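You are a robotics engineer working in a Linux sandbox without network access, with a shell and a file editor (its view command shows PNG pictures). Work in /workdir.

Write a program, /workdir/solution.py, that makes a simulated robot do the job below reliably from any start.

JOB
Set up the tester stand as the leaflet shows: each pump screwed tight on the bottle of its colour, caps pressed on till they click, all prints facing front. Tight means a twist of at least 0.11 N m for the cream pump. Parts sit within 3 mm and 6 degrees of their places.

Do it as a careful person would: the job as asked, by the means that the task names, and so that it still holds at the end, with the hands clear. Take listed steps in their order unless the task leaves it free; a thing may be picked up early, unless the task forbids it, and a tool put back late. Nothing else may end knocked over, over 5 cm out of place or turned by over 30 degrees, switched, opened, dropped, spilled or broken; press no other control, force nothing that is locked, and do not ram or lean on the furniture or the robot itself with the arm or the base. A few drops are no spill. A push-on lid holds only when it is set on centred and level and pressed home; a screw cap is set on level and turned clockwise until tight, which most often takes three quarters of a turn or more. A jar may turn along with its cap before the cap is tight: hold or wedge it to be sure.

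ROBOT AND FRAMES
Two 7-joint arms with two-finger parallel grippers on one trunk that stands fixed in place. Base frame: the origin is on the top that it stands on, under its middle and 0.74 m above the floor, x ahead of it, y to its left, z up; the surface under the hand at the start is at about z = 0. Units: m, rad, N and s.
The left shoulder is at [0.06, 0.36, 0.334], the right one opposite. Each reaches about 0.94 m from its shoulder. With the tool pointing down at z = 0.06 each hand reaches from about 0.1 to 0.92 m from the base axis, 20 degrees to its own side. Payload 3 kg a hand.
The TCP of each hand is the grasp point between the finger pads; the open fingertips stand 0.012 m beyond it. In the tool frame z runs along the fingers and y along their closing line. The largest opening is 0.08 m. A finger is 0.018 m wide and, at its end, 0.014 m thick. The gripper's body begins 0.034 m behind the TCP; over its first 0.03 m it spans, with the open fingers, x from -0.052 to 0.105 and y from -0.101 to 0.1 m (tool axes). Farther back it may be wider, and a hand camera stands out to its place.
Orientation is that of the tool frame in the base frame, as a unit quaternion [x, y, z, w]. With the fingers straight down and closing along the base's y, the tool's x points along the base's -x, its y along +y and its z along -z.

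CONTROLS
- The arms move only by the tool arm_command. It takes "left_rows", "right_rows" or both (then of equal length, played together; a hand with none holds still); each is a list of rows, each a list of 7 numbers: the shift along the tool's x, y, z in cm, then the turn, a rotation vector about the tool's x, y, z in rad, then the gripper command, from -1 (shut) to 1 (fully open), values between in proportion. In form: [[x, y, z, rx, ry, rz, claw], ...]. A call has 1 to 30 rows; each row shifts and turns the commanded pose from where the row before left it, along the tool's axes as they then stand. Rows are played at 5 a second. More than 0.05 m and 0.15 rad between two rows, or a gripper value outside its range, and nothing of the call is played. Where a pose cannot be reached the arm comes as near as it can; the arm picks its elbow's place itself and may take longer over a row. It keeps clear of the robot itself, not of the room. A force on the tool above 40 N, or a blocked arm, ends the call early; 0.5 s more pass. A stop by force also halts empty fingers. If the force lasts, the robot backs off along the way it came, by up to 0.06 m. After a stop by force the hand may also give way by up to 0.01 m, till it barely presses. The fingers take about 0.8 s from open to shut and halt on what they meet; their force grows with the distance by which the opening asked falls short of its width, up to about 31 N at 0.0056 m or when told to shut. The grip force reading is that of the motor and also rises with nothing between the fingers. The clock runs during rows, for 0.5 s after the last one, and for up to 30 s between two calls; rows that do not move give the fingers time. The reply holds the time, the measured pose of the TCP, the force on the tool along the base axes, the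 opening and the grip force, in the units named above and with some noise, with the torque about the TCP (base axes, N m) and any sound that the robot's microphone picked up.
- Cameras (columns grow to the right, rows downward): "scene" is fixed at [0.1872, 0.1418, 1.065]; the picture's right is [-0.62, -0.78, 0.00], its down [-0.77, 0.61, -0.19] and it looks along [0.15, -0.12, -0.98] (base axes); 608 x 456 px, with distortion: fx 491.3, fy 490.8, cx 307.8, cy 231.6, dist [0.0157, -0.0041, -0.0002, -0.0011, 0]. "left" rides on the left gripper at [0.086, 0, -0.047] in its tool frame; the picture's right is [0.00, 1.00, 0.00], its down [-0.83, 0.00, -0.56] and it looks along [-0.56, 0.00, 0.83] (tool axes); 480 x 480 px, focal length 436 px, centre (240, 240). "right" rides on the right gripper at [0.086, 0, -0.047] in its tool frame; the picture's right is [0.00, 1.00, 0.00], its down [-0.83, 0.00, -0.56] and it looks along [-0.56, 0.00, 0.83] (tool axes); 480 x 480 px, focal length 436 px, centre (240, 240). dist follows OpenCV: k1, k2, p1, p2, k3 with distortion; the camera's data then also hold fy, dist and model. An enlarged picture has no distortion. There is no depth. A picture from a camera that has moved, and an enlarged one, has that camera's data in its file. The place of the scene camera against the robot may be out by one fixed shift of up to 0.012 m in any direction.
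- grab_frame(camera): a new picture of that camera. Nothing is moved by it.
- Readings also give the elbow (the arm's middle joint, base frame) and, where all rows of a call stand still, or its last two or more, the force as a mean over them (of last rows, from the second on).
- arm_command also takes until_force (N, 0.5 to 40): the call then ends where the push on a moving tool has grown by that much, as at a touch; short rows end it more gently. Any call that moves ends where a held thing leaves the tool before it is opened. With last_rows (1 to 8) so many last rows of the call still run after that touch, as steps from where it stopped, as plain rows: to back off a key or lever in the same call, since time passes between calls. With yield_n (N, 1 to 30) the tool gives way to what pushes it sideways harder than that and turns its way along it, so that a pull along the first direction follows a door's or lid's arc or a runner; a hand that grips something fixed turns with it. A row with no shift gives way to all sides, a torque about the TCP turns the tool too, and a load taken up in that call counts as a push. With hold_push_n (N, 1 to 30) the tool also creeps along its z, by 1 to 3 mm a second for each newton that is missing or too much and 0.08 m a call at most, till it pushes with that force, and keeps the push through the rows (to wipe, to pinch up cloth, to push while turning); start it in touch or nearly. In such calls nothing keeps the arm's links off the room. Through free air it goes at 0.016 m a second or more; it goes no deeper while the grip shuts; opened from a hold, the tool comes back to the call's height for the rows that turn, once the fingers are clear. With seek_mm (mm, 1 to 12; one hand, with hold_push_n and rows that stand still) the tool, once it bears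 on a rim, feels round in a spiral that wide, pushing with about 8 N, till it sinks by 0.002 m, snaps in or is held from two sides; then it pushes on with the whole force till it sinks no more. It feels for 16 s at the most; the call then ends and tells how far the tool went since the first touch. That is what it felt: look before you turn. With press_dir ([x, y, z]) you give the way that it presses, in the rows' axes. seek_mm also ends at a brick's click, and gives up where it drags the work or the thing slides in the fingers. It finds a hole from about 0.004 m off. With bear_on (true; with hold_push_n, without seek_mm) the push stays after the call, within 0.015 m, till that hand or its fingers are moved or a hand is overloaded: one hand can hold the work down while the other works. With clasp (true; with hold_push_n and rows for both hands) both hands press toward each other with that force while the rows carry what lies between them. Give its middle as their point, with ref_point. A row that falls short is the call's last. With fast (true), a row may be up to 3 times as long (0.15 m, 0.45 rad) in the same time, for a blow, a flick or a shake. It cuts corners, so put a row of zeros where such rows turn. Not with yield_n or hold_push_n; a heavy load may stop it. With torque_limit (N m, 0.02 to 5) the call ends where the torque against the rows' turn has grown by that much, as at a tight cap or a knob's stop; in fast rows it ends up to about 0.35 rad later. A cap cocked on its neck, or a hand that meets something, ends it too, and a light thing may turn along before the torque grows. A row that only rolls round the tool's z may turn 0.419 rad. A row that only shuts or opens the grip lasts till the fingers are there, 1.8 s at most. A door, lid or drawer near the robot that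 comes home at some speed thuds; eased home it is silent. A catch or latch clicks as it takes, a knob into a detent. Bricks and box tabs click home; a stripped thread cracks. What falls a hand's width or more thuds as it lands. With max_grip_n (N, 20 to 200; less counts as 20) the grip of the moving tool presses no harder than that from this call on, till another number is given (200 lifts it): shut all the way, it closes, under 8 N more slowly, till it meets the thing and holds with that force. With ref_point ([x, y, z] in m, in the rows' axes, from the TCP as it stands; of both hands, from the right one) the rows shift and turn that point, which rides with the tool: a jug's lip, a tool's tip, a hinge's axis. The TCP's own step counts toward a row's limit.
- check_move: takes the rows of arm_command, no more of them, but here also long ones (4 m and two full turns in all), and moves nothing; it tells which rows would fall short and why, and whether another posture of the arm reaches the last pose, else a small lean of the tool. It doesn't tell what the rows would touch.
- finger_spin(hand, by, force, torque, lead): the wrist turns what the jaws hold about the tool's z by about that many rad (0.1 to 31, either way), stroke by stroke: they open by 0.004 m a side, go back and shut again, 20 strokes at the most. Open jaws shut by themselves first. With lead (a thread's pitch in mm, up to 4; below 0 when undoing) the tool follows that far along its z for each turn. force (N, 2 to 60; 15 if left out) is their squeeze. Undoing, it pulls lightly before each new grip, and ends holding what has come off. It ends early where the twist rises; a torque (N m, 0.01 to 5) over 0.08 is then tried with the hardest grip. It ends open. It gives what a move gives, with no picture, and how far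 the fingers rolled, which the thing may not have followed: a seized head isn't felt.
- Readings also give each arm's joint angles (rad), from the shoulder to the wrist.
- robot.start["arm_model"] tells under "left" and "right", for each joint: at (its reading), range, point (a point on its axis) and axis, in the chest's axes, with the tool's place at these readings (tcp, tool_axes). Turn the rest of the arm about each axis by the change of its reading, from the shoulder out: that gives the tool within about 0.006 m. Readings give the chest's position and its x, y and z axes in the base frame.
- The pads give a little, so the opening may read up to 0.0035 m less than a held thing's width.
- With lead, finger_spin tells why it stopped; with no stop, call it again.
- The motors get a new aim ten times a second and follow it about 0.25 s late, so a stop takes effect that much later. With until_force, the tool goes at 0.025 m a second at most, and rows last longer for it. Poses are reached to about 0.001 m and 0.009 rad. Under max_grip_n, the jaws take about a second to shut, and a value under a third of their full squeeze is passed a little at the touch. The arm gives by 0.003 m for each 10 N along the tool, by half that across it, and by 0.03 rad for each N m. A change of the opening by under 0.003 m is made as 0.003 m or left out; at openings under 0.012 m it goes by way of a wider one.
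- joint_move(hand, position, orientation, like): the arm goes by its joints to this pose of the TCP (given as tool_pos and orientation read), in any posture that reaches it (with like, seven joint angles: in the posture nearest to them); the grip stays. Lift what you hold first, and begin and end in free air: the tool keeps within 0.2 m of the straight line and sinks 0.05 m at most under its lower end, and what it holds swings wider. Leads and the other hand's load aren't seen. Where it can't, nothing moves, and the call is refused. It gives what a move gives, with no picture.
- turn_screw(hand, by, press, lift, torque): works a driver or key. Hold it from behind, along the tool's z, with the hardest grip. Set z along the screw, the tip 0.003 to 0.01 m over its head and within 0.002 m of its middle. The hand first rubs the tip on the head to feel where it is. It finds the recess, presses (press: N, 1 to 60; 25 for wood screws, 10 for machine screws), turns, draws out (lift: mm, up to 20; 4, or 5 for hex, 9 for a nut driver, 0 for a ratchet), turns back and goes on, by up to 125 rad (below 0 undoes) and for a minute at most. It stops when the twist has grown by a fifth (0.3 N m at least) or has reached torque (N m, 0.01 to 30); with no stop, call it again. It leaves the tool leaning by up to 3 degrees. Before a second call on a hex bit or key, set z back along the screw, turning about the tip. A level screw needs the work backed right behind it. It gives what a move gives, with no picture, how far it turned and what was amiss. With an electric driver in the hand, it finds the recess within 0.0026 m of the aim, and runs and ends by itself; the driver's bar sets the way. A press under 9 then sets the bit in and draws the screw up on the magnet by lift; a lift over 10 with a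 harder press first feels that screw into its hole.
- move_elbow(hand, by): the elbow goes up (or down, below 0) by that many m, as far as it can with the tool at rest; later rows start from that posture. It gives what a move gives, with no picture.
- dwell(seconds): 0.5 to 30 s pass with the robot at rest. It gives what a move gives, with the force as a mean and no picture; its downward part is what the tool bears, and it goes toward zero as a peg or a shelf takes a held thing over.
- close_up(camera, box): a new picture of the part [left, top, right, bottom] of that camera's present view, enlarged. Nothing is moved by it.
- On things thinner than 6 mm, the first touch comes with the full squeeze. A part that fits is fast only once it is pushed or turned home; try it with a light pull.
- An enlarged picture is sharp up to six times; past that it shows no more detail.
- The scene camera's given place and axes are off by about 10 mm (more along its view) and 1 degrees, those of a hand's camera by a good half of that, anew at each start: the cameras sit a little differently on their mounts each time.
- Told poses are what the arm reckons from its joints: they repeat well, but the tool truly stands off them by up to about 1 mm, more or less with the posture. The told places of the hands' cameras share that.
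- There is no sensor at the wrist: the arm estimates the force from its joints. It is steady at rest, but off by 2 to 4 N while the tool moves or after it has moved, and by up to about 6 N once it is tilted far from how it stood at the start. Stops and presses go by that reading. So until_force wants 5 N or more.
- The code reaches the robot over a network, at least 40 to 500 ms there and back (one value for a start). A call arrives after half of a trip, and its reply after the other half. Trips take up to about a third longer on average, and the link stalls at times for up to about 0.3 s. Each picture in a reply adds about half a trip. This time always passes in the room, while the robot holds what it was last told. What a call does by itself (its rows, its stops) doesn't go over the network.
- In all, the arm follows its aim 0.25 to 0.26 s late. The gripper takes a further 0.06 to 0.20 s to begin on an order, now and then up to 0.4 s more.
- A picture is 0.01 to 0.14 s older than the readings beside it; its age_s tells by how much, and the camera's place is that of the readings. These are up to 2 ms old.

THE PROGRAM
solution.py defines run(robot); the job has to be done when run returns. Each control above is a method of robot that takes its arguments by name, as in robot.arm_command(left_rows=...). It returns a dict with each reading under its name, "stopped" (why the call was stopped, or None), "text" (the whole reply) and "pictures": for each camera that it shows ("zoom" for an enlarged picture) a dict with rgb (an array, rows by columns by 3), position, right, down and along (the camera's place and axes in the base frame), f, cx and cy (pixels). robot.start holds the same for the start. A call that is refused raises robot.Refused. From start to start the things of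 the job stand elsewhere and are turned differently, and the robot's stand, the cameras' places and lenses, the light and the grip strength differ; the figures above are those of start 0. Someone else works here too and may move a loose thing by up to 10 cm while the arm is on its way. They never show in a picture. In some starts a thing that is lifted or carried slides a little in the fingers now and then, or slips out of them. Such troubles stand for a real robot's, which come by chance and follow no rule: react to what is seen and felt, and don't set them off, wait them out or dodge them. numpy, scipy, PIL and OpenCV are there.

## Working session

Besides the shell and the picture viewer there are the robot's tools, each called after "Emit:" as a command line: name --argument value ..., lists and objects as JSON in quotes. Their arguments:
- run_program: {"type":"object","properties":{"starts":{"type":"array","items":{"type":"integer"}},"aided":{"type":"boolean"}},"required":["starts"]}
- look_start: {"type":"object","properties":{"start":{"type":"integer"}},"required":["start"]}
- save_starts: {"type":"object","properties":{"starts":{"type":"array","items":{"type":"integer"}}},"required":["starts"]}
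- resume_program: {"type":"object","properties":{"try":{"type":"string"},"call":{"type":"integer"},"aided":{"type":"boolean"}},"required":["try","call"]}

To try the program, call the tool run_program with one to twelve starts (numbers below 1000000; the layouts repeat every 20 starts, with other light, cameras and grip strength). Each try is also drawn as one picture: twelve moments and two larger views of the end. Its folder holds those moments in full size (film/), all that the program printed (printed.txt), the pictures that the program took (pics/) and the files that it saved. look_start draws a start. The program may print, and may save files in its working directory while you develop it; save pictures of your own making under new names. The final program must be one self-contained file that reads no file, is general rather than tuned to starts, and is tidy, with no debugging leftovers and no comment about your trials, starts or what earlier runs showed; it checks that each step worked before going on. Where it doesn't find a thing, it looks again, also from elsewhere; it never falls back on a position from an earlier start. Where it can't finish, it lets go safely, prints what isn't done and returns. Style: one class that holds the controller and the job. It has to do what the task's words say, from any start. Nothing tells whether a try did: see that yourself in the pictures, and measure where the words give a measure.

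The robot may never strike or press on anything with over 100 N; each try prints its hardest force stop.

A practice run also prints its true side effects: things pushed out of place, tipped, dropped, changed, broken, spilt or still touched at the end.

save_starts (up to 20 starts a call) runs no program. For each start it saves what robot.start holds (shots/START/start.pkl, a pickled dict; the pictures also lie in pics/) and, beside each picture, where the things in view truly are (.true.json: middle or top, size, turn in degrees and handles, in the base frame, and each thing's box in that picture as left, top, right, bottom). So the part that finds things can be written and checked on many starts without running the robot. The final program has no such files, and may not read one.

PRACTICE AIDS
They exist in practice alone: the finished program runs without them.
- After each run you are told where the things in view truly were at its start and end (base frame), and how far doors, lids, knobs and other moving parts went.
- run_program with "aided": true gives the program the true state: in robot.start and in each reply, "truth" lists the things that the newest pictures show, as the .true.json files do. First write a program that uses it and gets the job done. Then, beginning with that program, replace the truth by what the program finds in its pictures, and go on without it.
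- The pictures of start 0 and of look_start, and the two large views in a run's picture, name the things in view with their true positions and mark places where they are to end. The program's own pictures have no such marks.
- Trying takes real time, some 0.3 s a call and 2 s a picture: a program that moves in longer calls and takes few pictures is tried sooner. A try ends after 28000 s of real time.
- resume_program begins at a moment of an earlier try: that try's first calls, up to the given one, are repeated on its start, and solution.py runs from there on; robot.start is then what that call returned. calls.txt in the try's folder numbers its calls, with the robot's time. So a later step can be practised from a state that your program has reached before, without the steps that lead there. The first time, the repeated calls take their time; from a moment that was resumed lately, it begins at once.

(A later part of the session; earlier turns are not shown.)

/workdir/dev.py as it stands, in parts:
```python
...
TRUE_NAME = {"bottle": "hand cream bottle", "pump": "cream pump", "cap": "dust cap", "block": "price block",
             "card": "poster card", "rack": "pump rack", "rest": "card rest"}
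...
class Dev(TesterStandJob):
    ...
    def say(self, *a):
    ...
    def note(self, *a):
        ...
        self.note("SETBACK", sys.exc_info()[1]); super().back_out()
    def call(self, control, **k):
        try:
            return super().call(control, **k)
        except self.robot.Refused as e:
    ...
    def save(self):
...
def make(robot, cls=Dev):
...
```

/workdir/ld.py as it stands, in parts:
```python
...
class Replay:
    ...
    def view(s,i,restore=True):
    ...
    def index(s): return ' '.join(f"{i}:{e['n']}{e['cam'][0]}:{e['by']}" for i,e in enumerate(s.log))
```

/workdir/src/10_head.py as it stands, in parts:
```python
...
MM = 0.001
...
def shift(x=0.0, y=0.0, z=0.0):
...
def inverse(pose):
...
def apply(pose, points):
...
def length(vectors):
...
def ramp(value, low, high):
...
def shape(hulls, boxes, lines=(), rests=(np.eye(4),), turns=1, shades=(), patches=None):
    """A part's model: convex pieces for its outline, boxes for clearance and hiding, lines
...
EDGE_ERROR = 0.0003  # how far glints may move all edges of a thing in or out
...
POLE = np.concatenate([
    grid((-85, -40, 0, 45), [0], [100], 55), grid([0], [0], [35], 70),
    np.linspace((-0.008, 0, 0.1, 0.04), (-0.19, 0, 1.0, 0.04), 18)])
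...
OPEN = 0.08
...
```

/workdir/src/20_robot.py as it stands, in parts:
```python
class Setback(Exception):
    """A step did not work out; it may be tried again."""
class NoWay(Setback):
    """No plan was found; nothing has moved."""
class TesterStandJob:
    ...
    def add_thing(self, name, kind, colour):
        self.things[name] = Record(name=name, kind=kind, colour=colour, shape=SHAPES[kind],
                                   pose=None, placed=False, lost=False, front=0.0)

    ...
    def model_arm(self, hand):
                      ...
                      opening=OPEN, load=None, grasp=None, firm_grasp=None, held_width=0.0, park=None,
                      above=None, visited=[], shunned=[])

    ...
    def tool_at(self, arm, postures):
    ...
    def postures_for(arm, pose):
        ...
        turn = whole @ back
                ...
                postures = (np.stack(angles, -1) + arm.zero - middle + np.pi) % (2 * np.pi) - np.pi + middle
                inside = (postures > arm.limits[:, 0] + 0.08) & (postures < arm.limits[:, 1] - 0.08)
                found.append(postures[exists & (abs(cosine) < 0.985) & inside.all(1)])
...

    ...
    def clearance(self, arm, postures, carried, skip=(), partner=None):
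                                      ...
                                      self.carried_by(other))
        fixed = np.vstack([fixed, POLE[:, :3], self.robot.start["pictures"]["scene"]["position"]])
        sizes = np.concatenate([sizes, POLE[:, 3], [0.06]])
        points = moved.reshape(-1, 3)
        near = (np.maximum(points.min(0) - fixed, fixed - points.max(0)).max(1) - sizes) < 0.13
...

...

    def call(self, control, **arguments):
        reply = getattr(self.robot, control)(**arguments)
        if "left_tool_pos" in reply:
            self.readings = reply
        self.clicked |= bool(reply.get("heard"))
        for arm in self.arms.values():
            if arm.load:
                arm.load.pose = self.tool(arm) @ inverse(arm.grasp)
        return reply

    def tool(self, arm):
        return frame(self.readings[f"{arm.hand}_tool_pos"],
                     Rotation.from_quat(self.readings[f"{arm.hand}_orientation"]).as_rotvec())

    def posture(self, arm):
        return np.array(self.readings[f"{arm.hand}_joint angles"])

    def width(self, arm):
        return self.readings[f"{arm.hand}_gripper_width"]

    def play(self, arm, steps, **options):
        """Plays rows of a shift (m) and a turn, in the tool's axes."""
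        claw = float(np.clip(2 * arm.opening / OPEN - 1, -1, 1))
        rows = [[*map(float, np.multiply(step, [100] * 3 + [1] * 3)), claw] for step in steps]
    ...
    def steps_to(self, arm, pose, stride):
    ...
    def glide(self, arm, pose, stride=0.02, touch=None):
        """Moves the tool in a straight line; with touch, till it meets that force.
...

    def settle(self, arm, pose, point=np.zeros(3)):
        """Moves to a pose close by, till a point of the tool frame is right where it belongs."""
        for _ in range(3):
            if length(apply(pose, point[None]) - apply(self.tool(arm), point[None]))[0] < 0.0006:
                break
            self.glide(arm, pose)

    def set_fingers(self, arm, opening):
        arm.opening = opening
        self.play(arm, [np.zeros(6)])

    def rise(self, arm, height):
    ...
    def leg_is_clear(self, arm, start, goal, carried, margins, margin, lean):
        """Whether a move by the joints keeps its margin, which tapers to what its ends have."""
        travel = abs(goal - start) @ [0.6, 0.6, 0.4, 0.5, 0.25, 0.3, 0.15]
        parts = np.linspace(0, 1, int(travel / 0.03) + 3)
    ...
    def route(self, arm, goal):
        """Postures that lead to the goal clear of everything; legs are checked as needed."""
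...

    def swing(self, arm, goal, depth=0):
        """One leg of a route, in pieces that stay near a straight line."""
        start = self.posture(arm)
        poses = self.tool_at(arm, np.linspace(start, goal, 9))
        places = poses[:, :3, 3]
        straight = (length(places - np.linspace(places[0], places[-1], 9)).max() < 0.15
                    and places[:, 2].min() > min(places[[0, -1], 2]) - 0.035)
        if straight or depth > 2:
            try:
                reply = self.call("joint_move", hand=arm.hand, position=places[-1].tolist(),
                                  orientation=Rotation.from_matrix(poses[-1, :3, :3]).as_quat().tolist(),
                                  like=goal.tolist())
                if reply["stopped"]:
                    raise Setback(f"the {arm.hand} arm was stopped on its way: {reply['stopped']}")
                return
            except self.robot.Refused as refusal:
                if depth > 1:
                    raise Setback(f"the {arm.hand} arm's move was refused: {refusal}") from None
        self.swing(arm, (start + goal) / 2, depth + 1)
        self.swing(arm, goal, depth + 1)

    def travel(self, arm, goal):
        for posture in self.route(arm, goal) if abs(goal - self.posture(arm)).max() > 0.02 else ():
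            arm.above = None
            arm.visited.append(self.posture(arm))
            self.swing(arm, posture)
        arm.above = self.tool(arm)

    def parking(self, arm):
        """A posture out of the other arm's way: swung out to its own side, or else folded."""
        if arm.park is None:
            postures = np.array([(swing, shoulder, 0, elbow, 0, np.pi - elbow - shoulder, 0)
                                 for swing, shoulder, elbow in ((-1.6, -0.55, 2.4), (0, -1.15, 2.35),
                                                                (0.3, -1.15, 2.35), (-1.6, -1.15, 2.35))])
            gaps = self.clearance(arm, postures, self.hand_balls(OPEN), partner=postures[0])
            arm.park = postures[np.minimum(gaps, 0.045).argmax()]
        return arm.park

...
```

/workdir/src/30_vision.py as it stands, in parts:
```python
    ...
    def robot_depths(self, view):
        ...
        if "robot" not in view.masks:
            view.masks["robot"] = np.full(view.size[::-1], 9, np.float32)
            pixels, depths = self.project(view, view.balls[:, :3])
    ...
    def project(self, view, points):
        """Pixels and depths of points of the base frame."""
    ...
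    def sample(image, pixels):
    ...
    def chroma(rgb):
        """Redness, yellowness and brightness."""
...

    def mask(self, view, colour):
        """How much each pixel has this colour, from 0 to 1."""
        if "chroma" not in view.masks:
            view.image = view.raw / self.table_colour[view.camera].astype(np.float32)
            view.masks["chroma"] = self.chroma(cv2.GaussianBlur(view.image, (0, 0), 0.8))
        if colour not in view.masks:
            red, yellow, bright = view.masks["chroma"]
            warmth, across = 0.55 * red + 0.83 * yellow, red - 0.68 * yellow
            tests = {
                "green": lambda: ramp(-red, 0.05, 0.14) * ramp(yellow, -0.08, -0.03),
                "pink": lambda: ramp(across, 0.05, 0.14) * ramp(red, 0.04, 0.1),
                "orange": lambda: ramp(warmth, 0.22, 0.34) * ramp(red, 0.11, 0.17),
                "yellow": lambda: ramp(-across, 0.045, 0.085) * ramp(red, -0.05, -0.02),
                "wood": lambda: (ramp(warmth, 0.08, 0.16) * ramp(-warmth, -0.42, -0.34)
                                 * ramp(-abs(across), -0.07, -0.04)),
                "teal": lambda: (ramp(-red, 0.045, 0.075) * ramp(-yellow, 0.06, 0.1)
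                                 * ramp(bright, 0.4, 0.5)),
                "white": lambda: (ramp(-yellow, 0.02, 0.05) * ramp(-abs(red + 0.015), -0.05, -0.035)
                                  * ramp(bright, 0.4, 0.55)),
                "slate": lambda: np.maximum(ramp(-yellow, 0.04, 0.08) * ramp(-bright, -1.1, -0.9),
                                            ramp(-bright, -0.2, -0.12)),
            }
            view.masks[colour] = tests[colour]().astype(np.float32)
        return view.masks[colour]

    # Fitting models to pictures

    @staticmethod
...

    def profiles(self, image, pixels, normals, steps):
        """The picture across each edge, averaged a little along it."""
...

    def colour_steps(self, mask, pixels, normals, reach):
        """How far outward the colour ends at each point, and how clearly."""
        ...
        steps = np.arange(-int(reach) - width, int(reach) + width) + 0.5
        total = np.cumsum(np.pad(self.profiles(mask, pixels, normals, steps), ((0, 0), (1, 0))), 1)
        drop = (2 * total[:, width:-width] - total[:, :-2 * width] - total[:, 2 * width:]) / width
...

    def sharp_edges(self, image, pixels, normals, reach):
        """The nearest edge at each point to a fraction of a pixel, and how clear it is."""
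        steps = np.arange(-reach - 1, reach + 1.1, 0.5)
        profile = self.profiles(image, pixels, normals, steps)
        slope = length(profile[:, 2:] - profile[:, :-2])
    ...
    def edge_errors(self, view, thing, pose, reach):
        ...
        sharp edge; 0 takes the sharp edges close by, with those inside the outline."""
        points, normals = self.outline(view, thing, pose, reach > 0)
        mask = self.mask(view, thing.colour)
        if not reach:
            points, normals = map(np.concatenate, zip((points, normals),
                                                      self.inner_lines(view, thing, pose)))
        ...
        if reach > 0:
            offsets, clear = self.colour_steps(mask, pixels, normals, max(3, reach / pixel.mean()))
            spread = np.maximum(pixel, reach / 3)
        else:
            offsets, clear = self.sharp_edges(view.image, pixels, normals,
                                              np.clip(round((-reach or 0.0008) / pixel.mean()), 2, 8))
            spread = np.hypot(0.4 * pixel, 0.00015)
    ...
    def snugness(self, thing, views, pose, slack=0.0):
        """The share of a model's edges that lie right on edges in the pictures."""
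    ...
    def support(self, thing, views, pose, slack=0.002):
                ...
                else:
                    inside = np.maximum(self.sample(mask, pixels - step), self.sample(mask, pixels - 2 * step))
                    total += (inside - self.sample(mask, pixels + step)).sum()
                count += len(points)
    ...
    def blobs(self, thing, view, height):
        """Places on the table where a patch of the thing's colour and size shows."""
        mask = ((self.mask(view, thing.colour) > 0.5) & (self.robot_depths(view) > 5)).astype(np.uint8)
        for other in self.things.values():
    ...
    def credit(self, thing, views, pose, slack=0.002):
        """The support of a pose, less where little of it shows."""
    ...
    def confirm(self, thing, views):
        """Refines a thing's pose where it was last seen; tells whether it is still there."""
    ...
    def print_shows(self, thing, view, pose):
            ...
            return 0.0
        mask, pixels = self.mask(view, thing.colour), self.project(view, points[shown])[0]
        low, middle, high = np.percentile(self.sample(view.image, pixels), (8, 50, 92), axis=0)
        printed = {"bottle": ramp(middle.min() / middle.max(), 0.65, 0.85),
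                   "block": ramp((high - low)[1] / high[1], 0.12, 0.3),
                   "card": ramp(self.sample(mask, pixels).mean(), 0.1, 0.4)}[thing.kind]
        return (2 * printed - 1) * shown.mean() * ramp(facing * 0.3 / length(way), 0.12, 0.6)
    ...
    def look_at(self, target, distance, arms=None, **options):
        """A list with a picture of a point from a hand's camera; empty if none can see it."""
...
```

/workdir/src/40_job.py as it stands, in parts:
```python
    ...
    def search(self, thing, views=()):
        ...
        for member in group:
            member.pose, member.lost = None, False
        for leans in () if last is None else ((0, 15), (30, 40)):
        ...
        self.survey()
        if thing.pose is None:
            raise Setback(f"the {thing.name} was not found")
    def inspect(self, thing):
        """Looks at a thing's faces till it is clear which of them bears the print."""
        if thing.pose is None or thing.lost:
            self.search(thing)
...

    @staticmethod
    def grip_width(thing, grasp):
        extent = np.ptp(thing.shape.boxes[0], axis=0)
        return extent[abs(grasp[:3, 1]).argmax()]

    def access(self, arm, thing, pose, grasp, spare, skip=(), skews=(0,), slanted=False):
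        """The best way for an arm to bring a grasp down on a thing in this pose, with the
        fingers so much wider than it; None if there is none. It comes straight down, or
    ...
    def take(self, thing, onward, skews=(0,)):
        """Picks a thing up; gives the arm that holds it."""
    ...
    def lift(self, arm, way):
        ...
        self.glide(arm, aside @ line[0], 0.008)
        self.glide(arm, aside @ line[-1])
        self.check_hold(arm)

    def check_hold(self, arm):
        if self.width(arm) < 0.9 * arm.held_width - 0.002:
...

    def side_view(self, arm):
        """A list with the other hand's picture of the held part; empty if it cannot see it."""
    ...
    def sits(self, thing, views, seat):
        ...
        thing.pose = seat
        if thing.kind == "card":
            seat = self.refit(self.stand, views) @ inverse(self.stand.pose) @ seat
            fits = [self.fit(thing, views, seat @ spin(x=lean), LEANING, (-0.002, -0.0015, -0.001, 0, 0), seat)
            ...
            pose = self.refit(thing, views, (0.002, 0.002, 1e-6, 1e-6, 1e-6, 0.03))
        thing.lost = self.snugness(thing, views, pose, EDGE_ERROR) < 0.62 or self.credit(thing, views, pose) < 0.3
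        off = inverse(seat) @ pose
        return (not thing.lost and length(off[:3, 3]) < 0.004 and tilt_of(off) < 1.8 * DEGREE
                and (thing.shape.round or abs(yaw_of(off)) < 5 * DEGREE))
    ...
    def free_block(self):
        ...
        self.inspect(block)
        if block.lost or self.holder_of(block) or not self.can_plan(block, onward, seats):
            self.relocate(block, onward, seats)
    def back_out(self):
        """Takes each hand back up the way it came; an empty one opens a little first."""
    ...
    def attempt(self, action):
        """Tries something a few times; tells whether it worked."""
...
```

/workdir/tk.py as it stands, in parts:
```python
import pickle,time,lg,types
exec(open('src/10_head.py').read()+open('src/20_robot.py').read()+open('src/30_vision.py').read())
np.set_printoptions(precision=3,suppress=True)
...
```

```bash
cd /workdir; cp -r src src_017; python - <<'E'
def sub(f,a,b):
    s=open(f).read(); assert s.count(a)==1,(f,a,s.count(a)); open(f,'w').write(s.replace(a,b))
def cut(f,a,b,new):
    s=open(f).read(); i=s.index(a); k=s.index(b,i); open(f,'w').write(s[:i]+new+s[k:])
H,B,V,J=('src/'+n for n in('10_head.py','20_robot.py','30_vision.py','40_job.py'))
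sub(B,'''inside = (postures > arm.limits[:, 0] + 0.08) & (postures < arm.limits[:, 1] - 0.08)''','''inside = (postures > arm.limits[:, 0] + 0.115) & (postures < arm.limits[:, 1] - 0.115)''')
sub(B,'''above=None, visited=[], shunned=[])''','''above=None, visited=[], shunned=[], refused=[])''')
sub(B,'''        fixed = np.vstack([fixed, POLE[:, :3], self.robot.start["pictures"]["scene"]["position"]])
        sizes = np.concatenate([sizes, POLE[:, 3], [0.06]])
''','''        boom = np.linspace(POLE[-1, :3], self.robot.start["pictures"]["scene"]["position"], 6)
        fixed = np.vstack([fixed, POLE[:, :3], boom])
        sizes = np.concatenate([sizes + 0.007, POLE[:, 3], np.full(len(boom), 0.08)])
''')
cut(B,'    def call(','    def tool(self','''    def call(self, control, **arguments):
        """Calls the robot, and keeps track of what the hands hold."""
        reply = getattr(self.robot, control)(**arguments)
        if "left_tool_pos" in reply:
            self.readings = reply
        self.clicked |= "snap" in (reply.get("heard") or "")
        for arm in self.arms.values():
            if arm.load:
                thing = arm.load
                thing.pose = self.tool(arm) @ inverse(arm.grasp)
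                if "left the tool" in (reply.get("stopped") or "") or self.width(arm) < 0.9 * arm.held_width - 0.002:
                    arm.load = None
                    self.lose(thing)
                    raise Setback(f"the {thing.name} slipped out of the fingers")
        return reply

    def lose(self, thing):
        """Forgets a thing's pose, but not where to look for it."""
        if thing.pose is not None:
            thing.last_seen = self.middle(thing) * [1, 1, 0]
        thing.pose, thing.placed = None, False

''')
cut(B,'    def settle(','    def set_fingers','''    def settle(self, arm, pose, point=np.zeros(3)):
        """Moves to a pose close by, till a point of the tool frame is right where it belongs."""
        for tries in range(4):
            miss = length(apply(pose, point[None]) - apply(self.tool(arm), point[None]))[0]
            if miss < (0.0006 if tries < 3 else 0.003):
                return
            self.glide(arm, pose)
        arm.shunned.append(self.posture(arm))
        raise Setback(f"the {arm.hand} arm falls {miss / MM:.0f} mm short of its aim")

''')
sub(B,'''        travel = abs(goal - start) @''','''        if any(length(np.array([start, goal]) - leg).max() < 0.4 for leg in arm.refused):
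            return False
        travel = abs(goal - start) @''')
cut(B,'    def swing(','    def parking','''    def swing(self, arm, goal, depth=0):
        """One leg of a route, in pieces that stay near a straight line; tells whether the robot
        took it. With a load, it passes its wrist's singularity only in short pieces."""
        start = self.posture(arm)
        poses = self.tool_at(arm, np.linspace(start, goal, 9))
        places = poses[:, :3, 3]
        if depth > 2 or (length(places - np.linspace(places[0], places[-1], 9)).max() < 0.15
                         and places[:, 2].min() > min(places[[0, -1], 2]) - 0.035):
            try:
                reply = self.call("joint_move", hand=arm.hand, position=places[-1].tolist(),
                                  orientation=Rotation.from_matrix(poses[-1, :3, :3]).as_quat().tolist(),
                                  like=goal.tolist())
                if reply["stopped"]:
                    arm.refused.append(np.array([start, goal]))
                    raise Setback(f"the {arm.hand} arm was stopped on its way: {reply['stopped']}")
                return True
            except self.robot.Refused:
                if depth > 2 or not arm.load or min(start[5], goal[5]) > 0.4:
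                    return False
        return self.swing(arm, (start + goal) / 2, depth + 1) and self.swing(arm, goal, depth + 1)

    def travel(self, arm, goal):
        """Brings an arm to a posture, by another route where a leg is refused."""
        for _ in range(4):
            for posture in self.route(arm, goal) if abs(goal - self.posture(arm)).max() > 0.02 else ():
                arm.above = None
                arm.visited.append(self.posture(arm))
                if not self.swing(arm, posture):
                    arm.refused.append(np.array([self.posture(arm), posture]))
                    break
            else:
                arm.above = self.tool(arm)
                return
        arm.shunned.append(goal)
        raise NoWay(f"the {arm.hand} arm's moves are refused")

''')
sub(B,'pose=None, placed=False, lost=False, front=0.0)','pose=None, last_seen=None, placed=False, front=0.0)')
# vision memory
cut(V,'    def mask(','    # Fitting models','''    def mask(self, view, colour):
        """How much each pixel has this colour, from 0 to 255."""
        if colour not in view.masks:
            red, yellow, bright = self.chroma(
                cv2.GaussianBlur(view.raw, (0, 0), 0.8) / self.table_colour[view.camera].astype(np.float32))
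            warmth, across = 0.55 * red + 0.83 * yellow, red - 0.68 * yellow
            shares = {
                "green": ramp(-red, 0.05, 0.14) * ramp(yellow, -0.08, -0.03),
                "pink": ramp(across, 0.05, 0.14) * ramp(red, 0.04, 0.1),
                "orange": ramp(warmth, 0.22, 0.34) * ramp(red, 0.11, 0.17),
                "yellow": ramp(-across, 0.045, 0.085) * ramp(red, -0.05, -0.02),
                "wood": ramp(warmth, 0.08, 0.16) * ramp(-warmth, -0.42, -0.34) * ramp(-abs(across), -0.07, -0.04),
                "teal": ramp(-red, 0.045, 0.075) * ramp(-yellow, 0.06, 0.1) * ramp(bright, 0.4, 0.5),
                "white": ramp(-yellow, 0.02, 0.05) * ramp(-abs(red + 0.015), -0.05, -0.035) * ramp(bright, 0.4, 0.55),
                "slate": np.maximum(ramp(-yellow, 0.04, 0.08) * ramp(-bright, -1.1, -0.9), ramp(-bright, -0.2, -0.12)),
            }
            view.masks.update({name: (255 * share).astype(np.uint8) for name, share in shares.items()})
        return view.masks[colour]

    def share(self, view, colour, pixels):
        return self.sample(self.mask(view, colour), pixels) / 255

    def tone(self, view, pixels):
        """The colours at some pixels, relative to the table's."""
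        return self.sample(view.raw, pixels) / self.table_colour[view.camera]

''')
cut(V,'    def profiles(','    def colour_steps','''    @staticmethod
    def crossings(pixels, normals, steps):
        """Pixels across each edge, in three rows along it."""
        along = normals[:, None, None, ::-1] * [1, -1] * np.array([-2, 0, 2])[:, None]
        return pixels[:, None, None] + normals[:, None, None] * steps[:, None, None] + along

''')
sub(V,'def colour_steps(self, mask, pixels','def colour_steps(self, view, colour, pixels')
sub(V,'''        total = np.cumsum(np.pad(self.profiles(mask, pixels, normals, steps), ((0, 0), (1, 0))), 1)''','''        profile = self.share(view, colour, self.crossings(pixels, normals, steps)).mean(2)
        total = np.cumsum(np.pad(profile, ((0, 0), (1, 0))), 1)''')
sub(V,'def sharp_edges(self, image, pixels','def sharp_edges(self, view, pixels')
sub(V,'profile = self.profiles(image, pixels, normals, steps)','profile = self.tone(view, self.crossings(pixels, normals, steps)).mean(2)')
sub(V,'''reach > 0)
        mask = self.mask(view, thing.colour)
''','''reach > 0)
''')
sub(V,'self.colour_steps(mask, pixels','self.colour_steps(view, thing.colour, pixels')
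sub(V,'''self.sharp_edges(view.image, pixels, normals,
''','''self.sharp_edges(view, pixels, normals,
''')
sub(V,'''                mask = self.mask(view, thing.colour)
                if thing.kind == "card":
                    offsets, clear = self.sharp_edges(view.image, pixels, normals, 4)''','''                if thing.kind == "card":
                    offsets, clear = self.sharp_edges(view, pixels, normals, 4)''')
sub(V,'''                    inside = np.maximum(self.sample(mask, pixels - step), self.sample(mask, pixels - 2 * step))
                    total += (inside - self.sample(mask, pixels + step)).sum()''','''                    deep, inside, outside = (self.share(view, thing.colour, pixels + way * step) for way in (-2, -1, 1))
                    total += (np.maximum(deep, inside) - outside).sum()''')
sub(V,'self.mask(view, thing.colour) > 0.5','self.mask(view, thing.colour) > 127')
sub(V,'''        mask, pixels = self.mask(view, thing.colour), self.project(view, points[shown])[0]
        low, middle, high = np.percentile(self.sample(view.image, pixels), (8, 50, 92), axis=0)''','''        pixels = self.project(view, points[shown])[0]
        low, middle, high = np.percentile(self.tone(view, pixels), (8, 50, 92), axis=0)''')
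sub(V,'ramp(self.sample(mask, pixels).mean(), 0.1, 0.4)','ramp(self.share(view, thing.colour, pixels).mean(), 0.1, 0.4)')
sub(V,'np.full(view.size[::-1], 9, np.float32)','np.full(view.size[::-1], 9, np.float32)')
s=open(J).read()
s=s.replace('''        self.glide(arm, aside @ line[-1])
        self.check_hold(arm)
''','''        self.glide(arm, aside @ line[-1])
''').replace('        self.check_hold(arm)\n','')
open(J,'w').write(s)
cut(J,'    def check_hold(','    def side_view','')
sub(J,'if thing.pose is None or thing.lost:','if thing.pose is None:')
sub(J,'member.pose, member.lost = None, False','member.pose = None')
sub(J,'block.lost or ','')
sub(J,'''        thing.lost = self.snugness(thing, views, pose, EDGE_ERROR) < 0.62 or self.credit(thing, views, pose) < 0.3
        off = inverse(seat) @ pose
        return (not thing.lost and length''','''        if self.snugness(thing, views, pose, EDGE_ERROR) < 0.62 or self.credit(thing, views, pose) < 0.3:
            self.lose(thing)
        off = inverse(seat) @ pose
        return (thing.pose is not None and length''')
E
cat > r_drop.py <<'E'
def run(robot):
    j = make(robot); rng = np.random.default_rng(int(abs(robot.start["right_tool_pos"][0]) * 1e5))
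    try:
        j.attempt(j.prepare); j.drops = []
        order = ["green pump", "cap 1", "green bottle", "pink pump", "cap 2", "block", "pink bottle", "cap 3", "orange pump", "orange bottle", "card"]
        for name in order:
            th = j.things[name]
            try:
                if not j.confirm(th, j.look_at(j.middle(th), .35)): j.note("gone", name); continue
                th.front = 1
                j.lift = lambda arm, way: setattr(j, "way", way)
                arm = j.take(th, lambda a, g: Record(cost=0)); way = j.way
                start = j.tool(arm); h = rng.uniform(.04, way.top)
                j.glide(arm, shift(*way.rise * .03) @ start, .008)
                steps = j.steps_to(arm, shift(*way.rise * way.top) @ start, .02)
                k = int(len(steps) * (h - .03) / (way.top - .03))
                arm.load = None; here = j.middle(th)
                before = [t["centre"] for t in j.truth if t["name"] == TRUE_NAME[th.kind] and length(np.array(t["centre"]) - here)[()] > 0]
                j.call("arm_command", **{f"{arm.hand}_rows": [[*map(float, s * ([100] * 3 + [1] * 3)), -1 if i < k - 1 else 2 * way.opening / OPEN - 1] for i, s in enumerate(steps + [np.zeros(6)] * 5)]})
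                arm.opening = way.opening; th.pose = None; p0 = len(j.log)
                j.floor = .1 if th.kind != "card" else .19
                j.look_at(here * [1, 1, 0], .42, leans=(0, 15))
                known = [j.middle(o) if o.pose is not None else None for o in j.things.values() if o.kind == th.kind and o is not th]
                c = [t for t in j.truth if t["name"] == TRUE_NAME[th.kind] and not any(m is not None and length((m - t["centre"])[:2]) < .012 for m in known)]
                if not c: j.note("DROP", name, "unseen"); continue
                t = min(c, key=lambda t: length((np.array(t["centre"]) - here)[:2]))
                j.floor = .05
                h0 = rng.uniform(0, 6.28)
                for head in (0, 2.1, 4.2):
                    j.look_at(np.array(t["centre"]), .25, leans=(35, 50), headings=h0 + head + np.array([-.4, 0, .4]))
                j.floor = 0
                t = min([u for u in j.truth if u["name"] == t["name"]] or [t], key=lambda u: length(np.array(u["centre"]) - t["centre"]))
                j.note("DROP", name, f"h {h:.2f} moved {length((np.array(t['centre']) - here)[:2]):.3f}", t["centre"], t["tilt"], t["yaw"], "pics", p0, len(j.log))
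                th.pose = shift(*t["centre"]) @ shift(*-th.shape.middle)
            except Setback as e:
                j.say("setback", name, e); j.floor = 0; j.back_out()
    except Exception:
        traceback.print_exc(file=sys.stdout)
    finally:
        j.save()
E
./build.sh dev.py r_drop.py; grep -n "view.image\|\.lost" src/*; sed -i 's/j.mask(v,.yellow.); im=j.sample(v.image,/im=j.tone(v,/' t17.py; python t13.py 017_start17 | cut -c1-100
```

```text
start17 24 green bottle level [-0.4  0. ] -0.3 sn 0.90 cr 0.90 | free [-0.4 -0.1 -0.5] [ 0.4 -0.1 -0
start17 31 pink bottle level [-0.5  0.9] -0.1 sn 0.95 cr 0.87 | free [-0.7  0.8 -0.3] [-0.1  0.  -0.
start17 37 orange bottle level [0.2 1. ] 0.2 sn 0.88 cr 0.89 | free [ 0.2  0.7 -0.8] [ 0.5 -0.   0.2
start17 43 green pump level [0.2 0. ] 0.3 sn 0.86 cr 0.58 | free [-0.  -0.4 -0.6] [-0.6  0.   0.2] 0
start17 46 green pump level [-0.2  0.1] -0.7 sn 0.86 cr 0.55 | free [-0.6 -0.1 -0.6] [-0.9  0.3 -1.6
start17 52 pink pump level [-0.6  1. ] 0.6 sn 0.83 cr 0.59 | free [-1.2  0.6 -1.3] [-0.5  0.6  0.9] 
start17 55 pink pump level [-0.4  0.9] 0.3 sn 0.90 cr 0.54 | free [-0.2  0.8  0.1] [0.7 1.2 0.4] 0.9
start17 61 orange pump level [0.1 0.5] 1.1 sn 0.89 cr 0.60 | free [-0.2  0.6 -0.8] [0.5 0.8 1.8] 0.9
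start17 64 orange pump level [0.1 0.6] 0.8 sn 0.88 cr 0.60 | free [0.3 0.1 0.5] [1.5 0.5 0.5] 0.92 |
start17 70 cap 1 level [ 1. -0.] -2.8 sn 0.94 cr 0.68 | free [ 0.8  0.3 -0.8] [ 1.1  0.5 -3.6] 0.96 
start17 76 cap 2 level [0.4 0.5] -2.2 sn 0.93 cr 0.66 | free [ 0.5  0.2 -0. ] [ 1.2  0.5 -2.9] 0.94 
start17 82 cap 3 level [0.1 0.5] 0.6 sn 0.96 cr 0.70 | free [ 0.3  0.6 -0.4] [ 0.5 -0.8  0.7] 0.97 |
start17 88 block level [-0.3  1.3] 0.2 sn 0.83 cr 0.94 | free [0.7 0.8 1.9] [ 0.1 -0.4 -0.1] 0.90 | 
start17 97 card level [0.2 0.2] 0.2 sn 0.87 cr 0.88 | free [3.3 0.1 4.8] [-0.2 -2.9  0.2] 0.88 | sea
```

Emit:
run_program --starts '[20,22,23,25,27,32,34,37]' --aided true

```text
start 20: the program ran to its end; ended at 522 s after 275 calls; force stops 0; side effects: none; picture: runs/018_start20/film.png
truly, at the start (base frame, m): hand cream bottle middle [0.436, 0.359, 0.048], turned -31.0 degrees; hand cream bottle middle [0.445, 0.474, 0.048], turned -103.0 degrees; hand cream bottle middle [0.31, 0.375, 0.048], turned -45.0 degrees; poster card middle [0.547, 0.353, 0.098], turned -96.0 degrees; price block middle [0.153, 0.182, 0.013], turned -5.0 degrees; cream pump middle [0.462, -0.121, 0.064], turned -111.0 degrees; dust cap middle [0.177, -0.104, 0.015], turned -109.0 degrees; cream pump middle [0.5, -0.018, 0.064], turned -111.0 degrees; dust cap middle [0.269, -0.129, 0.015], turned -70.0 degrees; cream pump middle [0.481, -0.07, 0.064], turned -111.0 degrees; dust cap middle [0.251, -0.294, 0.015], turned -144.0 degrees; leaflet middle [0.684, 0.1, 0.273], turned -90.0 degrees; pump rack middle [0.481, -0.07, 0.037], turned -111.0 degrees; card rest middle [0.547, 0.353, 0.016], turned -96.0 degrees
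truly, at the end (base frame, m): hand cream bottle middle [0.461, 0.353, 0.022], turned 172.0 degrees; hand cream bottle middle [0.445, 0.475, 0.048], turned -103.0 degrees; hand cream bottle middle [0.311, 0.37, 0.048], turned -41.0 degrees; poster card middle [0.546, 0.353, 0.098], turned -95.0 degrees; price block middle [0.151, 0.182, 0.013], turned -8.0 degrees; cream pump middle [0.462, -0.121, 0.064], turned -108.0 degrees; dust cap middle [0.218, -0.216, 0.014], turned -160.0 degrees; cream pump middle [0.501, -0.018, 0.064], turned -113.0 degrees; dust cap middle [0.265, -0.12, 0.015], turned -71.0 degrees; cream pump middle [0.481, -0.071, 0.064], turned -111.0 degrees; dust cap middle [0.251, -0.293, 0.015], turned -144.0 degrees; card rest middle [0.548, 0.353, 0.016], turned -95.0 degrees; leaflet middle [0.684, 0.1, 0.273], turned -90.0 degrees
[168 316s] heard thud
[275 522s] real 408s cpu 57s pictures 91

start 22: the program ran to its end; ended at 475 s after 287 calls; force stops 0; side effects: none; picture: runs/018_start22/film.png
truly, at the start (base frame, m): hand cream bottle middle [0.246, 0.535, 0.048], turned -61.0 degrees; hand cream bottle middle [0.394, 0.555, 0.048], turned -104.0 degrees; hand cream bottle middle [0.382, 0.423, 0.048], turned -73.0 degrees; poster card middle [0.49, 0.538, 0.098], turned -97.0 degrees; price block middle [0.229, 0.102, 0.013], turned 117.0 degrees; cream pump middle [0.386, -0.195, 0.064], turned -116.0 degrees; dust cap middle [0.415, 0.024, 0.015], turned -126.0 degrees; cream pump middle [0.435, -0.097, 0.064], turned -116.0 degrees; dust cap middle [0.158, -0.039, 0.015], turned -60.0 degrees; cream pump middle [0.411, -0.146, 0.064], turned -116.0 degrees; dust cap middle [0.231, -0.04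, 0.015], turned 3.0 degrees; leaflet middle [0.684, 0.2, 0.273], turned -90.0 degrees; card rest middle [0.49, 0.538, 0.016], turned -97.0 degrees; pump rack middle [0.411, -0.146, 0.037], turned -116.0 degrees
truly, at the end (base frame, m): hand cream bottle middle [0.246, 0.534, 0.048], turned -63.0 degrees; hand cream bottle middle [0.395, 0.558, 0.048], turned -99.0 degrees; hand cream bottle middle [0.446, 0.36, 0.022], turned 146.0 degrees; poster card middle [0.488, 0.539, 0.098], turned -97.0 degrees; price block middle [0.224, 0.102, 0.013], turned 113.0 degrees; cream pump middle [0.232, -0.015, 0.014], turned 159.0 degrees; dust cap middle [0.398, -0.003, 0.014], turned 147.0 degrees; cream pump middle [0.435, -0.096, 0.064], turned -159.0 degrees; dust cap middle [0.155, -0.041, 0.015], turned -60.0 degrees; cream pump middle [0.253, -0.024, 0.021], turned -95.0 degrees; dust cap middle [0.156, 0.032, 0.014], turned -23.0 degrees; card rest middle [0.489, 0.538, 0.016], turned -97.0 degrees; leaflet middle [0.684, 0.2, 0.273], turned -90.0 degrees
[56 76s] heard thud
[234 381s] heard thud
[287 474s] real 363s cpu 38s pictures 96

start 23: the program ran to its end; ended at 469 s after 270 calls; force stops 0; side effects: none; picture: runs/018_start23/film.png
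truly, at the start (base frame, m): hand cream bottle middle [0.45, 0.506, 0.048], turned -73.0 degrees; hand cream bottle middle [0.208, 0.6, 0.048], turned -14.0 degrees; hand cream bottle middle [0.355, 0.432, 0.048], turned -34.0 degrees; poster card middle [0.524, 0.437, 0.098], turned -91.0 degrees; price block middle [0.093, 0.089, 0.013], turned -21.0 degrees; cream pump middle [0.487, -0.112, 0.064], turned -81.0 degrees; dust cap middle [0.347, -0.036, 0.015], turned 171.0 degrees; cream pump middle [0.47, -0.004, 0.064], turned -81.0 degrees; dust cap middle [0.339, -0.083, 0.015], turned -102.0 degrees; cream pump middle [0.478, -0.058, 0.064], turned -81.0 degrees; dust cap middle [0.214, -0.049, 0.015], turned 159.0 degrees; leaflet middle [0.684, 0.2, 0.273], turned -90.0 degrees; card rest middle [0.524, 0.437, 0.016], turned -91.0 degrees; pump rack middle [0.478, -0.058, 0.037], turned -81.0 degrees
truly, at the end (base frame, m): hand cream bottle middle [0.47, 0.592, 0.022], turned 55.0 degrees; hand cream bottle middle [0.209, 0.601, 0.048], turned -15.0 degrees; hand cream bottle middle [0.439, 0.425, 0.022], turned 172.0 degrees; poster card middle [0.522, 0.438, 0.098], turned -91.0 degrees; price block middle [0.098, 0.098, 0.01], turned -31.0 degrees; cream pump middle [0.487, -0.113, 0.064], turned -81.0 degrees; dust cap middle [0.347, -0.036, 0.015], turned 171.0 degrees; cream pump middle [0.43, -0.141, 0.014], turned -21.0 degrees; dust cap middle [0.313, -0.116, 0.015], turned -149.0 degrees; dust cap middle [0.358, -0.073, 0.015], turned -2.0 degrees; leaflet middle [0.684, 0.2, 0.273], turned -90.0 degrees; card rest middle [0.524, 0.437, 0.016], turned -91.0 degrees
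[75 114s] heard thud
[119 186s] heard thud
[138 220s] setback cap 2 the fingers met something on their way to the cap 2
[214 374s] heard thud
[270 468s] real 353s cpu 37s pictures 90

start 25: the program ran to its end; ended at 427 s after 233 calls; force stops 0; side effects: none; picture: runs/018_start25/film.png
truly, at the start (base frame, m): hand cream bottle middle [0.303, 0.21, 0.048], turned -76.0 degrees; hand cream bottle middle [0.23, 0.182, 0.048], turned -6.0 degrees; hand cream bottle middle [0.369, 0.155, 0.048], turned 147.0 degrees; poster card middle [0.54, 0.097, 0.098], turned -79.0 degrees; price block middle [0.253, 0.066, 0.013], turned -106.0 degrees; cream pump middle [0.379, -0.477, 0.064], turned -104.0 degrees; dust cap middle [0.268, -0.32, 0.015], turned -69.0 degrees; cream pump middle [0.406, -0.37, 0.064], turned -104.0 degrees; dust cap middle [0.276, -0.369, 0.015], turned -101.0 degrees; cream pump middle [0.393, -0.424, 0.064], turned -104.0 degrees; dust cap middle [0.265, -0.437, 0.015], turned -120.0 degrees; leaflet middle [0.683, -0.113, 0.273], turned -91.0 degrees; card rest middle [0.54, 0.097, 0.016], turned -79.0 degrees; pump rack middle [0.393, -0.424, 0.037], turned -104.0 degrees
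truly, at the end (base frame, m): 
[179 325s] setback block no arm can take the block to its place
[194 353s] heard thud
[200 365s] setback cap 3 no arm can take the cap 3 to its place
[218 402s] setback orange bottle no arm can take the orange bottle to its place
[233 426s] real 345s cpu 54s pictures 66

start 27: the program ran to its end; ended at 491 s after 259 calls; force stops 0; side effects: none; picture: runs/018_start27/film.png
truly, at the start (base frame, m): hand cream bottle middle [0.234, 0.086, 0.048], turned -50.0 degrees; hand cream bottle middle [0.141, 0.121, 0.048], turned -76.0 degrees; hand cream bottle middle [0.137, -0.121, 0.048], turned 0.0 degrees; poster card middle [0.325, 0.156, 0.098], turned -52.0 degrees; price block middle [0.456, -0.03, 0.013], turned -21.0 degrees; cream pump middle [0.676, -0.393, 0.064], turned -72.0 degrees; dust cap middle [0.424, -0.374, 0.015], turned -84.0 degrees; cream pump middle [0.643, -0.288, 0.064], turned -72.0 degrees; dust cap middle [0.432, -0.462, 0.015], turned -6.0 degrees; cream pump middle [0.659, -0.34, 0.064], turned -72.0 degrees; dust cap middle [0.571, -0.536, 0.015], turned -25.0 degrees; leaflet middle [0.604, 0.073, 0.273], turned -45.0 degrees; pump rack middle [0.659, -0.34, 0.037], turned -72.0 degrees
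truly, at the end (base frame, m): hand cream bottle middle [0.235, 0.086, 0.048], turned -51.0 degrees; hand cream bottle middle [0.137, 0.122, 0.048], turned -74.0 degrees; hand cream bottle middle [0.149, -0.197, 0.016], turned -3.0 degrees; poster card middle [0.325, 0.155, 0.098], turned -52.0 degrees; price block middle [0.456, -0.03, 0.013], turned -21.0 degrees; dust cap middle [0.445, -0.373, 0.014], turned -87.0 degrees; dust cap middle [0.436, -0.465, 0.014], turned 65.0 degrees; dust cap middle [0.571, -0.536, 0.015], turned -25.0 degrees; card rest middle [0.325, 0.156, 0.016], turned -52.0 degrees; leaflet middle [0.604, 0.073, 0.273], turned -45.0 degrees
[141 262s] setback block no arm can take the block to its place
[176 326s] heard thud
[259 490s] real 388s cpu 43s pictures 88

start 32: the program ran to its end; ended at 484 s after 272 calls; force stops 0; side effects: none; picture: runs/018_start32/film.png
truly, at the start (base frame, m): hand cream bottle middle [0.212, 0.134, 0.048], turned -42.0 degrees; hand cream bottle middle [0.418, 0.338, 0.048], turned -104.0 degrees; hand cream bottle middle [0.282, 0.06, 0.048], turned -146.0 degrees; poster card middle [0.508, 0.208, 0.098], turned -78.0 degrees; price block middle [0.208, -0.055, 0.013], turned 89.0 degrees; cream pump middle [0.464, -0.403, 0.064], turned -97.0 degrees; dust cap middle [0.261, -0.313, 0.015], turned -89.0 degrees; cream pump middle [0.477, -0.294, 0.064], turned -97.0 degrees; dust cap middle [0.212, -0.318, 0.015], turned -100.0 degrees; cream pump middle [0.47, -0.349, 0.064], turned -97.0 degrees; dust cap middle [0.359, -0.426, 0.015], turned -113.0 degrees; leaflet middle [0.684, -0.1, 0.273], turned -90.0 degrees; pump rack middle [0.47, -0.349, 0.037],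 turned -97.0 degrees; card rest middle [0.508, 0.208, 0.016], turned -78.0 degrees
truly, at the end (base frame, m): hand cream bottle middle [0.242, 0.049, 0.022], turned 99.0 degrees; hand cream bottle middle [0.489, 0.455, 0.016], turned 147.0 degrees; hand cream bottle middle [0.283, 0.06, 0.048], turned -146.0 degrees; poster card middle [0.508, 0.207, 0.098], turned -79.0 degrees; price block middle [0.207, -0.054, 0.013], turned 86.0 degrees; cream pump middle [0.463, -0.402, 0.064], turned -97.0 degrees; dust cap middle [0.261, -0.313, 0.015], turned -89.0 degrees; cream pump middle [0.476, -0.295, 0.064], turned -94.0 degrees; dust cap middle [0.219, -0.313, 0.015], turned -100.0 degrees; dust cap middle [0.361, -0.423, 0.015], turned -113.0 degrees; card rest middle [0.508, 0.208, 0.016], turned -79.0 degrees; leaflet middle [0.684, -0.1, 0.273], turned -90.0 degrees
[168 297s] heard thud
[192 338s] heard thud
[252 450s] setback orange bottle no arm can take the orange bottle to its place
[272 483s] real 391s cpu 67s pictures 89

start 34: the program ran to its end; ended at 595 s after 336 calls; force stops 0; side effects: none; picture: runs/018_start34/film.png
truly, at the start (base frame, m): hand cream bottle middle [0.362, 0.34, 0.048], turned -80.0 degrees; hand cream bottle middle [0.411, 0.523, 0.048], turned -138.0 degrees; hand cream bottle middle [0.193, 0.108, 0.048], turned -46.0 degrees; poster card middle [0.552, 0.27, 0.098], turned -84.0 degrees; price block middle [0.17, -0.117, 0.013], turned 90.0 degrees; cream pump middle [0.491, -0.315, 0.064], turned -121.0 degrees; dust cap middle [0.384, -0.302, 0.015], turned 72.0 degrees; cream pump middle [0.548, -0.221, 0.064], turned -121.0 degrees; dust cap middle [0.341, -0.191, 0.015],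 turned -79.0 degrees; cream pump middle [0.52, -0.268, 0.064], turned -121.0 degrees; dust cap middle [0.318, -0.339, 0.015], turned -81.0 degrees; leaflet middle [0.684, 0.0, 0.273], turned -90.0 degrees; pump rack middle [0.52, -0.268, 0.037], turned -121.0 degrees; card rest middle [0.554, 0.27, 0.016], turned -84.0 degrees
truly, at the end (base frame, m): 
[126 215s] heard thud
[152 275s] setback block no arm can take the block to its place
[172 308s] setback cap 3 no arm can take the cap 3 to its place
[188 348s] setback orange bottle no arm can take the orange bottle to its place
[336 595s] setback card the card does not stay where it was seen
[336 595s] real 467s cpu 74s pictures 123

start 37: the program ran to its end; ended at 494 s after 277 calls; force stops 0; side effects: none; picture: runs/018_start37/film.png
truly, at the start (base frame, m): hand cream bottle middle [0.414, 0.201, 0.048], turned -28.0 degrees; hand cream bottle middle [0.407, 0.34, 0.048], turned -79.0 degrees; hand cream bottle middle [0.347, 0.095, 0.048], turned 21.0 degrees; poster card middle [0.521, 0.092, 0.098], turned -96.0 degrees; price block middle [0.162, 0.134, 0.013], turned -170.0 degrees; cream pump middle [0.387, -0.402, 0.064], turned -123.0 degrees; dust cap middle [0.198, -0.227, 0.015], turned -124.0 degrees; cream pump middle [0.447, -0.309, 0.064], turned -123.0 degrees; dust cap middle [0.28, -0.371, 0.015], turned -115.0 degrees; cream pump middle [0.417, -0.356, 0.064], turned -123.0 degrees; leaflet middle [0.687, -0.059, 0.273], turned -90.0 degrees; pump rack middle [0.417, -0.356, 0.037], turned -123.0 degrees; card rest middle [0.521, 0.092, 0.016], turned -96.0 degrees
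truly, at the end (base frame, m): hand cream bottle middle [0.443, 0.277, 0.016], turned 0.0 degrees; hand cream bottle middle [0.408, 0.339, 0.048], turned -78.0 degrees; hand cream bottle middle [0.347, 0.094, 0.048], turned 21.0 degrees; poster card middle [0.519, 0.092, 0.098], turned -96.0 degrees; price block middle [0.159, 0.117, 0.01], turned -172.0 degrees; cream pump middle [0.387, -0.401, 0.064], turned -126.0 degrees; dust cap middle [0.238, -0.242, 0.014], turned -110.0 degrees; card rest middle [0.52, 0.092, 0.016], turned -96.0 degrees; leaflet middle [0.687, -0.059, 0.273], turned -90.0 degrees
[216 399s] setback cap 3 the right arm's moves are refused
[247 454s] heard thud
[273 494s] real 397s cpu 58s pictures 88
```

```bash
cd /workdir; grep -h "DROP\|gone" runs/018*/notes.txt | sed 's/^\[[^]]*\] //' | awk '{k=($2=="cap"||$2=="block"||$2=="card")?$2:$3; print k, $0}' | sort -s -k1,1 | cut -d' ' -f3- | sed 's/pics.*//' | awk '{printf "%s%s", $0, (NR%2?" | ":"\n")}'; python t15.py 018_start37 | grep REF
```

```text
block h 0.13 moved 0.003 [0.151, 0.182, 0.013] 0 -8.0  | block h 0.07 moved 0.005 [0.224, 0.102, 0.013] 0 113.0 
block h 0.09 moved 0.011 [0.098, 0.098, 0.01] 90 -31.0  | block h 0.11 moved 0.002 [0.207, -0.054, 0.013] 0 86.0 
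block h 0.07 moved 0.017 [0.159, 0.117, 0.01] 90 -172.0  | green bottle h 0.10 moved 0.027 [0.461, 0.353, 0.022] 90 172.0 
pink bottle h 0.06 moved 0.001 [0.445, 0.475, 0.048] 0 -103.0  | orange bottle h 0.06 moved 0.003 [0.311, 0.37, 0.048] 0 -41.0 
green bottle h 0.06 moved 0.001 [0.246, 0.534, 0.048] 0 -63.0  | pink bottle h 0.11 moved 0.004 [0.395, 0.558, 0.048] 0 -99.0 
orange bottle h 0.10 moved 0.090 [0.446, 0.36, 0.022] 90 146.0  | green bottle h 0.08 moved 0.088 [0.47, 0.592, 0.022] 90 55.0 
pink bottle h 0.10 moved 0.001 [0.209, 0.601, 0.048] 0 -15.0  | orange bottle h 0.07 moved 0.086 [0.439, 0.425, 0.022] 90 172.0 
green bottle h 0.10 moved 0.011 [0.293, 0.21, 0.048] 0 -88.0  | pink bottle unseen
green bottle h 0.07 moved 0.002 [0.235, 0.086, 0.048] 0 -51.0  | pink bottle h 0.09 moved 0.004 [0.137, 0.122, 0.048] 0 -74.0 
orange bottle h 0.11 moved 0.077 [0.149, -0.197, 0.016] 90 -3.0  | green bottle h 0.04 moved 0.090 [0.242, 0.049, 0.022] 90 99.0 
pink bottle h 0.13 moved 0.136 [0.489, 0.455, 0.016] 90 147.0  | green bottle h 0.12 moved 0.104 [0.465, 0.356, 0.016] 90 -79.0 
pink bottle unseen | green bottle h 0.05 moved 0.081 [0.443, 0.277, 0.016] 90 0.0 
pink bottle h 0.07 moved 0.002 [0.408, 0.339, 0.048] 0 -78.0  | orange bottle h 0.13 moved 0.001 [0.347, 0.094, 0.048] 0 21.0 
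cap 1 h 0.05 moved 0.010 [0.265, -0.12, 0.015] 0 -71.0  | cap 2 h 0.05 moved 0.001 [0.251, -0.293, 0.015] 0 -144.0 
cap 3 h 0.10 moved 0.119 [0.218, -0.216, 0.014] 90 -160.0  | cap 1 h 0.07 moved 0.030 [0.398, -0.003, 0.014] 90 147.0 
cap 2 h 0.08 moved 0.035 [0.244, -0.007, 0.014] 90 -22.0  | cap 3 h 0.05 moved 0.003 [0.155, -0.041, 0.015] 0 -60.0 
cap 1 h 0.12 moved 0.019 [0.348, -0.099, 0.015] 0 -101.0  | cap 3 h 0.10 moved 0.121 [0.313, -0.116, 0.015] 0 -149.0 
cap 1 h 0.05 moved 0.009 [0.284, -0.364, 0.015] 0 -101.0  | cap 2 unseen
cap 1 h 0.09 moved 0.006 [0.436, -0.465, 0.014] 90 65.0  | cap 2 h 0.05 moved 0.001 [0.571, -0.536, 0.015] 0 -25.0 
cap 3 h 0.13 moved 0.021 [0.445, -0.373, 0.014] 90 -87.0  | cap 1 h 0.07 moved 0.004 [0.361, -0.423, 0.015] 0 -113.0 
cap 2 h 0.05 moved 0.001 [0.219, -0.313, 0.015] 0 -100.0  | cap 3 h 0.06 moved 0.003 [0.261, -0.313, 0.015] 0 -89.0 
cap 1 h 0.04 moved 0.006 [0.34, -0.197, 0.015] 0 -79.0  | cap 2 unseen
cap 1 h 0.10 moved 0.085 [0.284, -0.453, 0.014] 90 -17.0  | cap 2 h 0.04 moved 0.043 [0.238, -0.242, 0.014] 90 -110.0 
card h 0.13 moved 0.002 [0.546, 0.353, 0.098] 1 -95.0  | card h 0.09 moved 0.002 [0.488, 0.539, 0.098] 1 -97.0 
card h 0.04 moved 0.002 [0.522, 0.438, 0.098] 2 -91.0  | card unseen
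card h 0.12 moved 0.001 [0.325, 0.155, 0.098] 0 -52.0  | card h 0.04 moved 0.001 [0.508, 0.207, 0.098] 0 -79.0 
card h 0.07 moved 0.001 [0.519, 0.092, 0.098] 1 -96.0  | green pump h 0.06 moved 0.000 [0.462, -0.121, 0.064] 0 -108.0 
pink pump h 0.05 moved 0.000 [0.501, -0.018, 0.064] 0 -113.0  | orange pump h 0.09 moved 0.001 [0.481, -0.071, 0.064] 0 -111.0 
green pump h 0.11 moved 0.183 [0.294, -0.037, 0.014] 90 -20.0  | pink pump h 0.09 moved 0.002 [0.435, -0.096, 0.064] 0 -159.0 
orange pump h 0.11 moved 0.198 [0.253, -0.024, 0.021] 107 -95.0  | green pump h 0.11 moved 0.001 [0.487, -0.113, 0.064] 0 -81.0 
pink pump h 0.08 moved 0.156 [0.349, -0.103, 0.014] 90 -40.0  | orange pump h 0.07 moved 0.096 [0.43, -0.141, 0.014] 90 -21.0 
green pump h 0.06 moved 0.001 [0.378, -0.478, 0.064] 0 -127.0  | pink pump h 0.08 moved 0.001 [0.407, -0.371, 0.064] 0 -99.0 
orange pump unseen | green pump h 0.10 moved 0.000 [0.676, -0.394, 0.064] 0 -71.0 
pink pump h 0.09 moved 0.002 [0.642, -0.287, 0.064] 0 -72.0  | orange pump h 0.06 moved 0.001 [0.659, -0.34, 0.064] 0 -72.0 
green pump h 0.05 moved 0.002 [0.463, -0.402, 0.064] 0 -97.0  | pink pump h 0.07 moved 0.001 [0.476, -0.295, 0.064] 0 -94.0 
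orange pump h 0.08 moved 0.002 [0.469, -0.349, 0.064] 0 -97.0  | green pump h 0.07 moved 0.000 [0.491, -0.315, 0.064] 0 -119.0 
pink pump h 0.15 moved 0.001 [0.548, -0.22, 0.064] 0 -121.0  | orange pump unseen
green pump h 0.09 moved 0.000 [0.387, -0.401, 0.064] 0 -126.0  | pink pump h 0.10 moved 0.001 [0.447, -0.309, 0.064] 0 -132.0 
orange pump h 0.10 moved 0.001 [0.417, -0.356, 0.064] 0 -123.0  | REF 37 211 r [-0.5 -0.3  0.2  2.4 -0.2  1.5 -0.3] [-2.4  0.6  1.4  2.9 -1.4  0.6 -0.2] dev 0.14 sink 0.03 tilt 34 45 0 gap 26 None 
REF 37 213 r [-1.6  0.1  0.7  2.6 -0.7  0.9 -0.2] [-2.4  0.6  1.4  2.9 -1.4  0.6 -0.2] dev 0.05 sink 0.02 tilt 30 30 0 gap 23 None 
REF 37 215 r [-2.3  0.7  1.7  2.6 -1.   0.9 -0.4] [-2.4  0.6  1.4  2.9 -1.4  0.6 -0.2] dev 0.02 sink 0.00 tilt 0 2 0 gap 36 None 
REF 37 216 r [-2.   0.7  1.6  2.2 -0.8  1.2 -0.6] [-2.4  0.6  1.4  2.9 -1.4  0.6 -0.2] dev 0.05 sink 0.00 tilt 0 6 0 gap 34 None 
```

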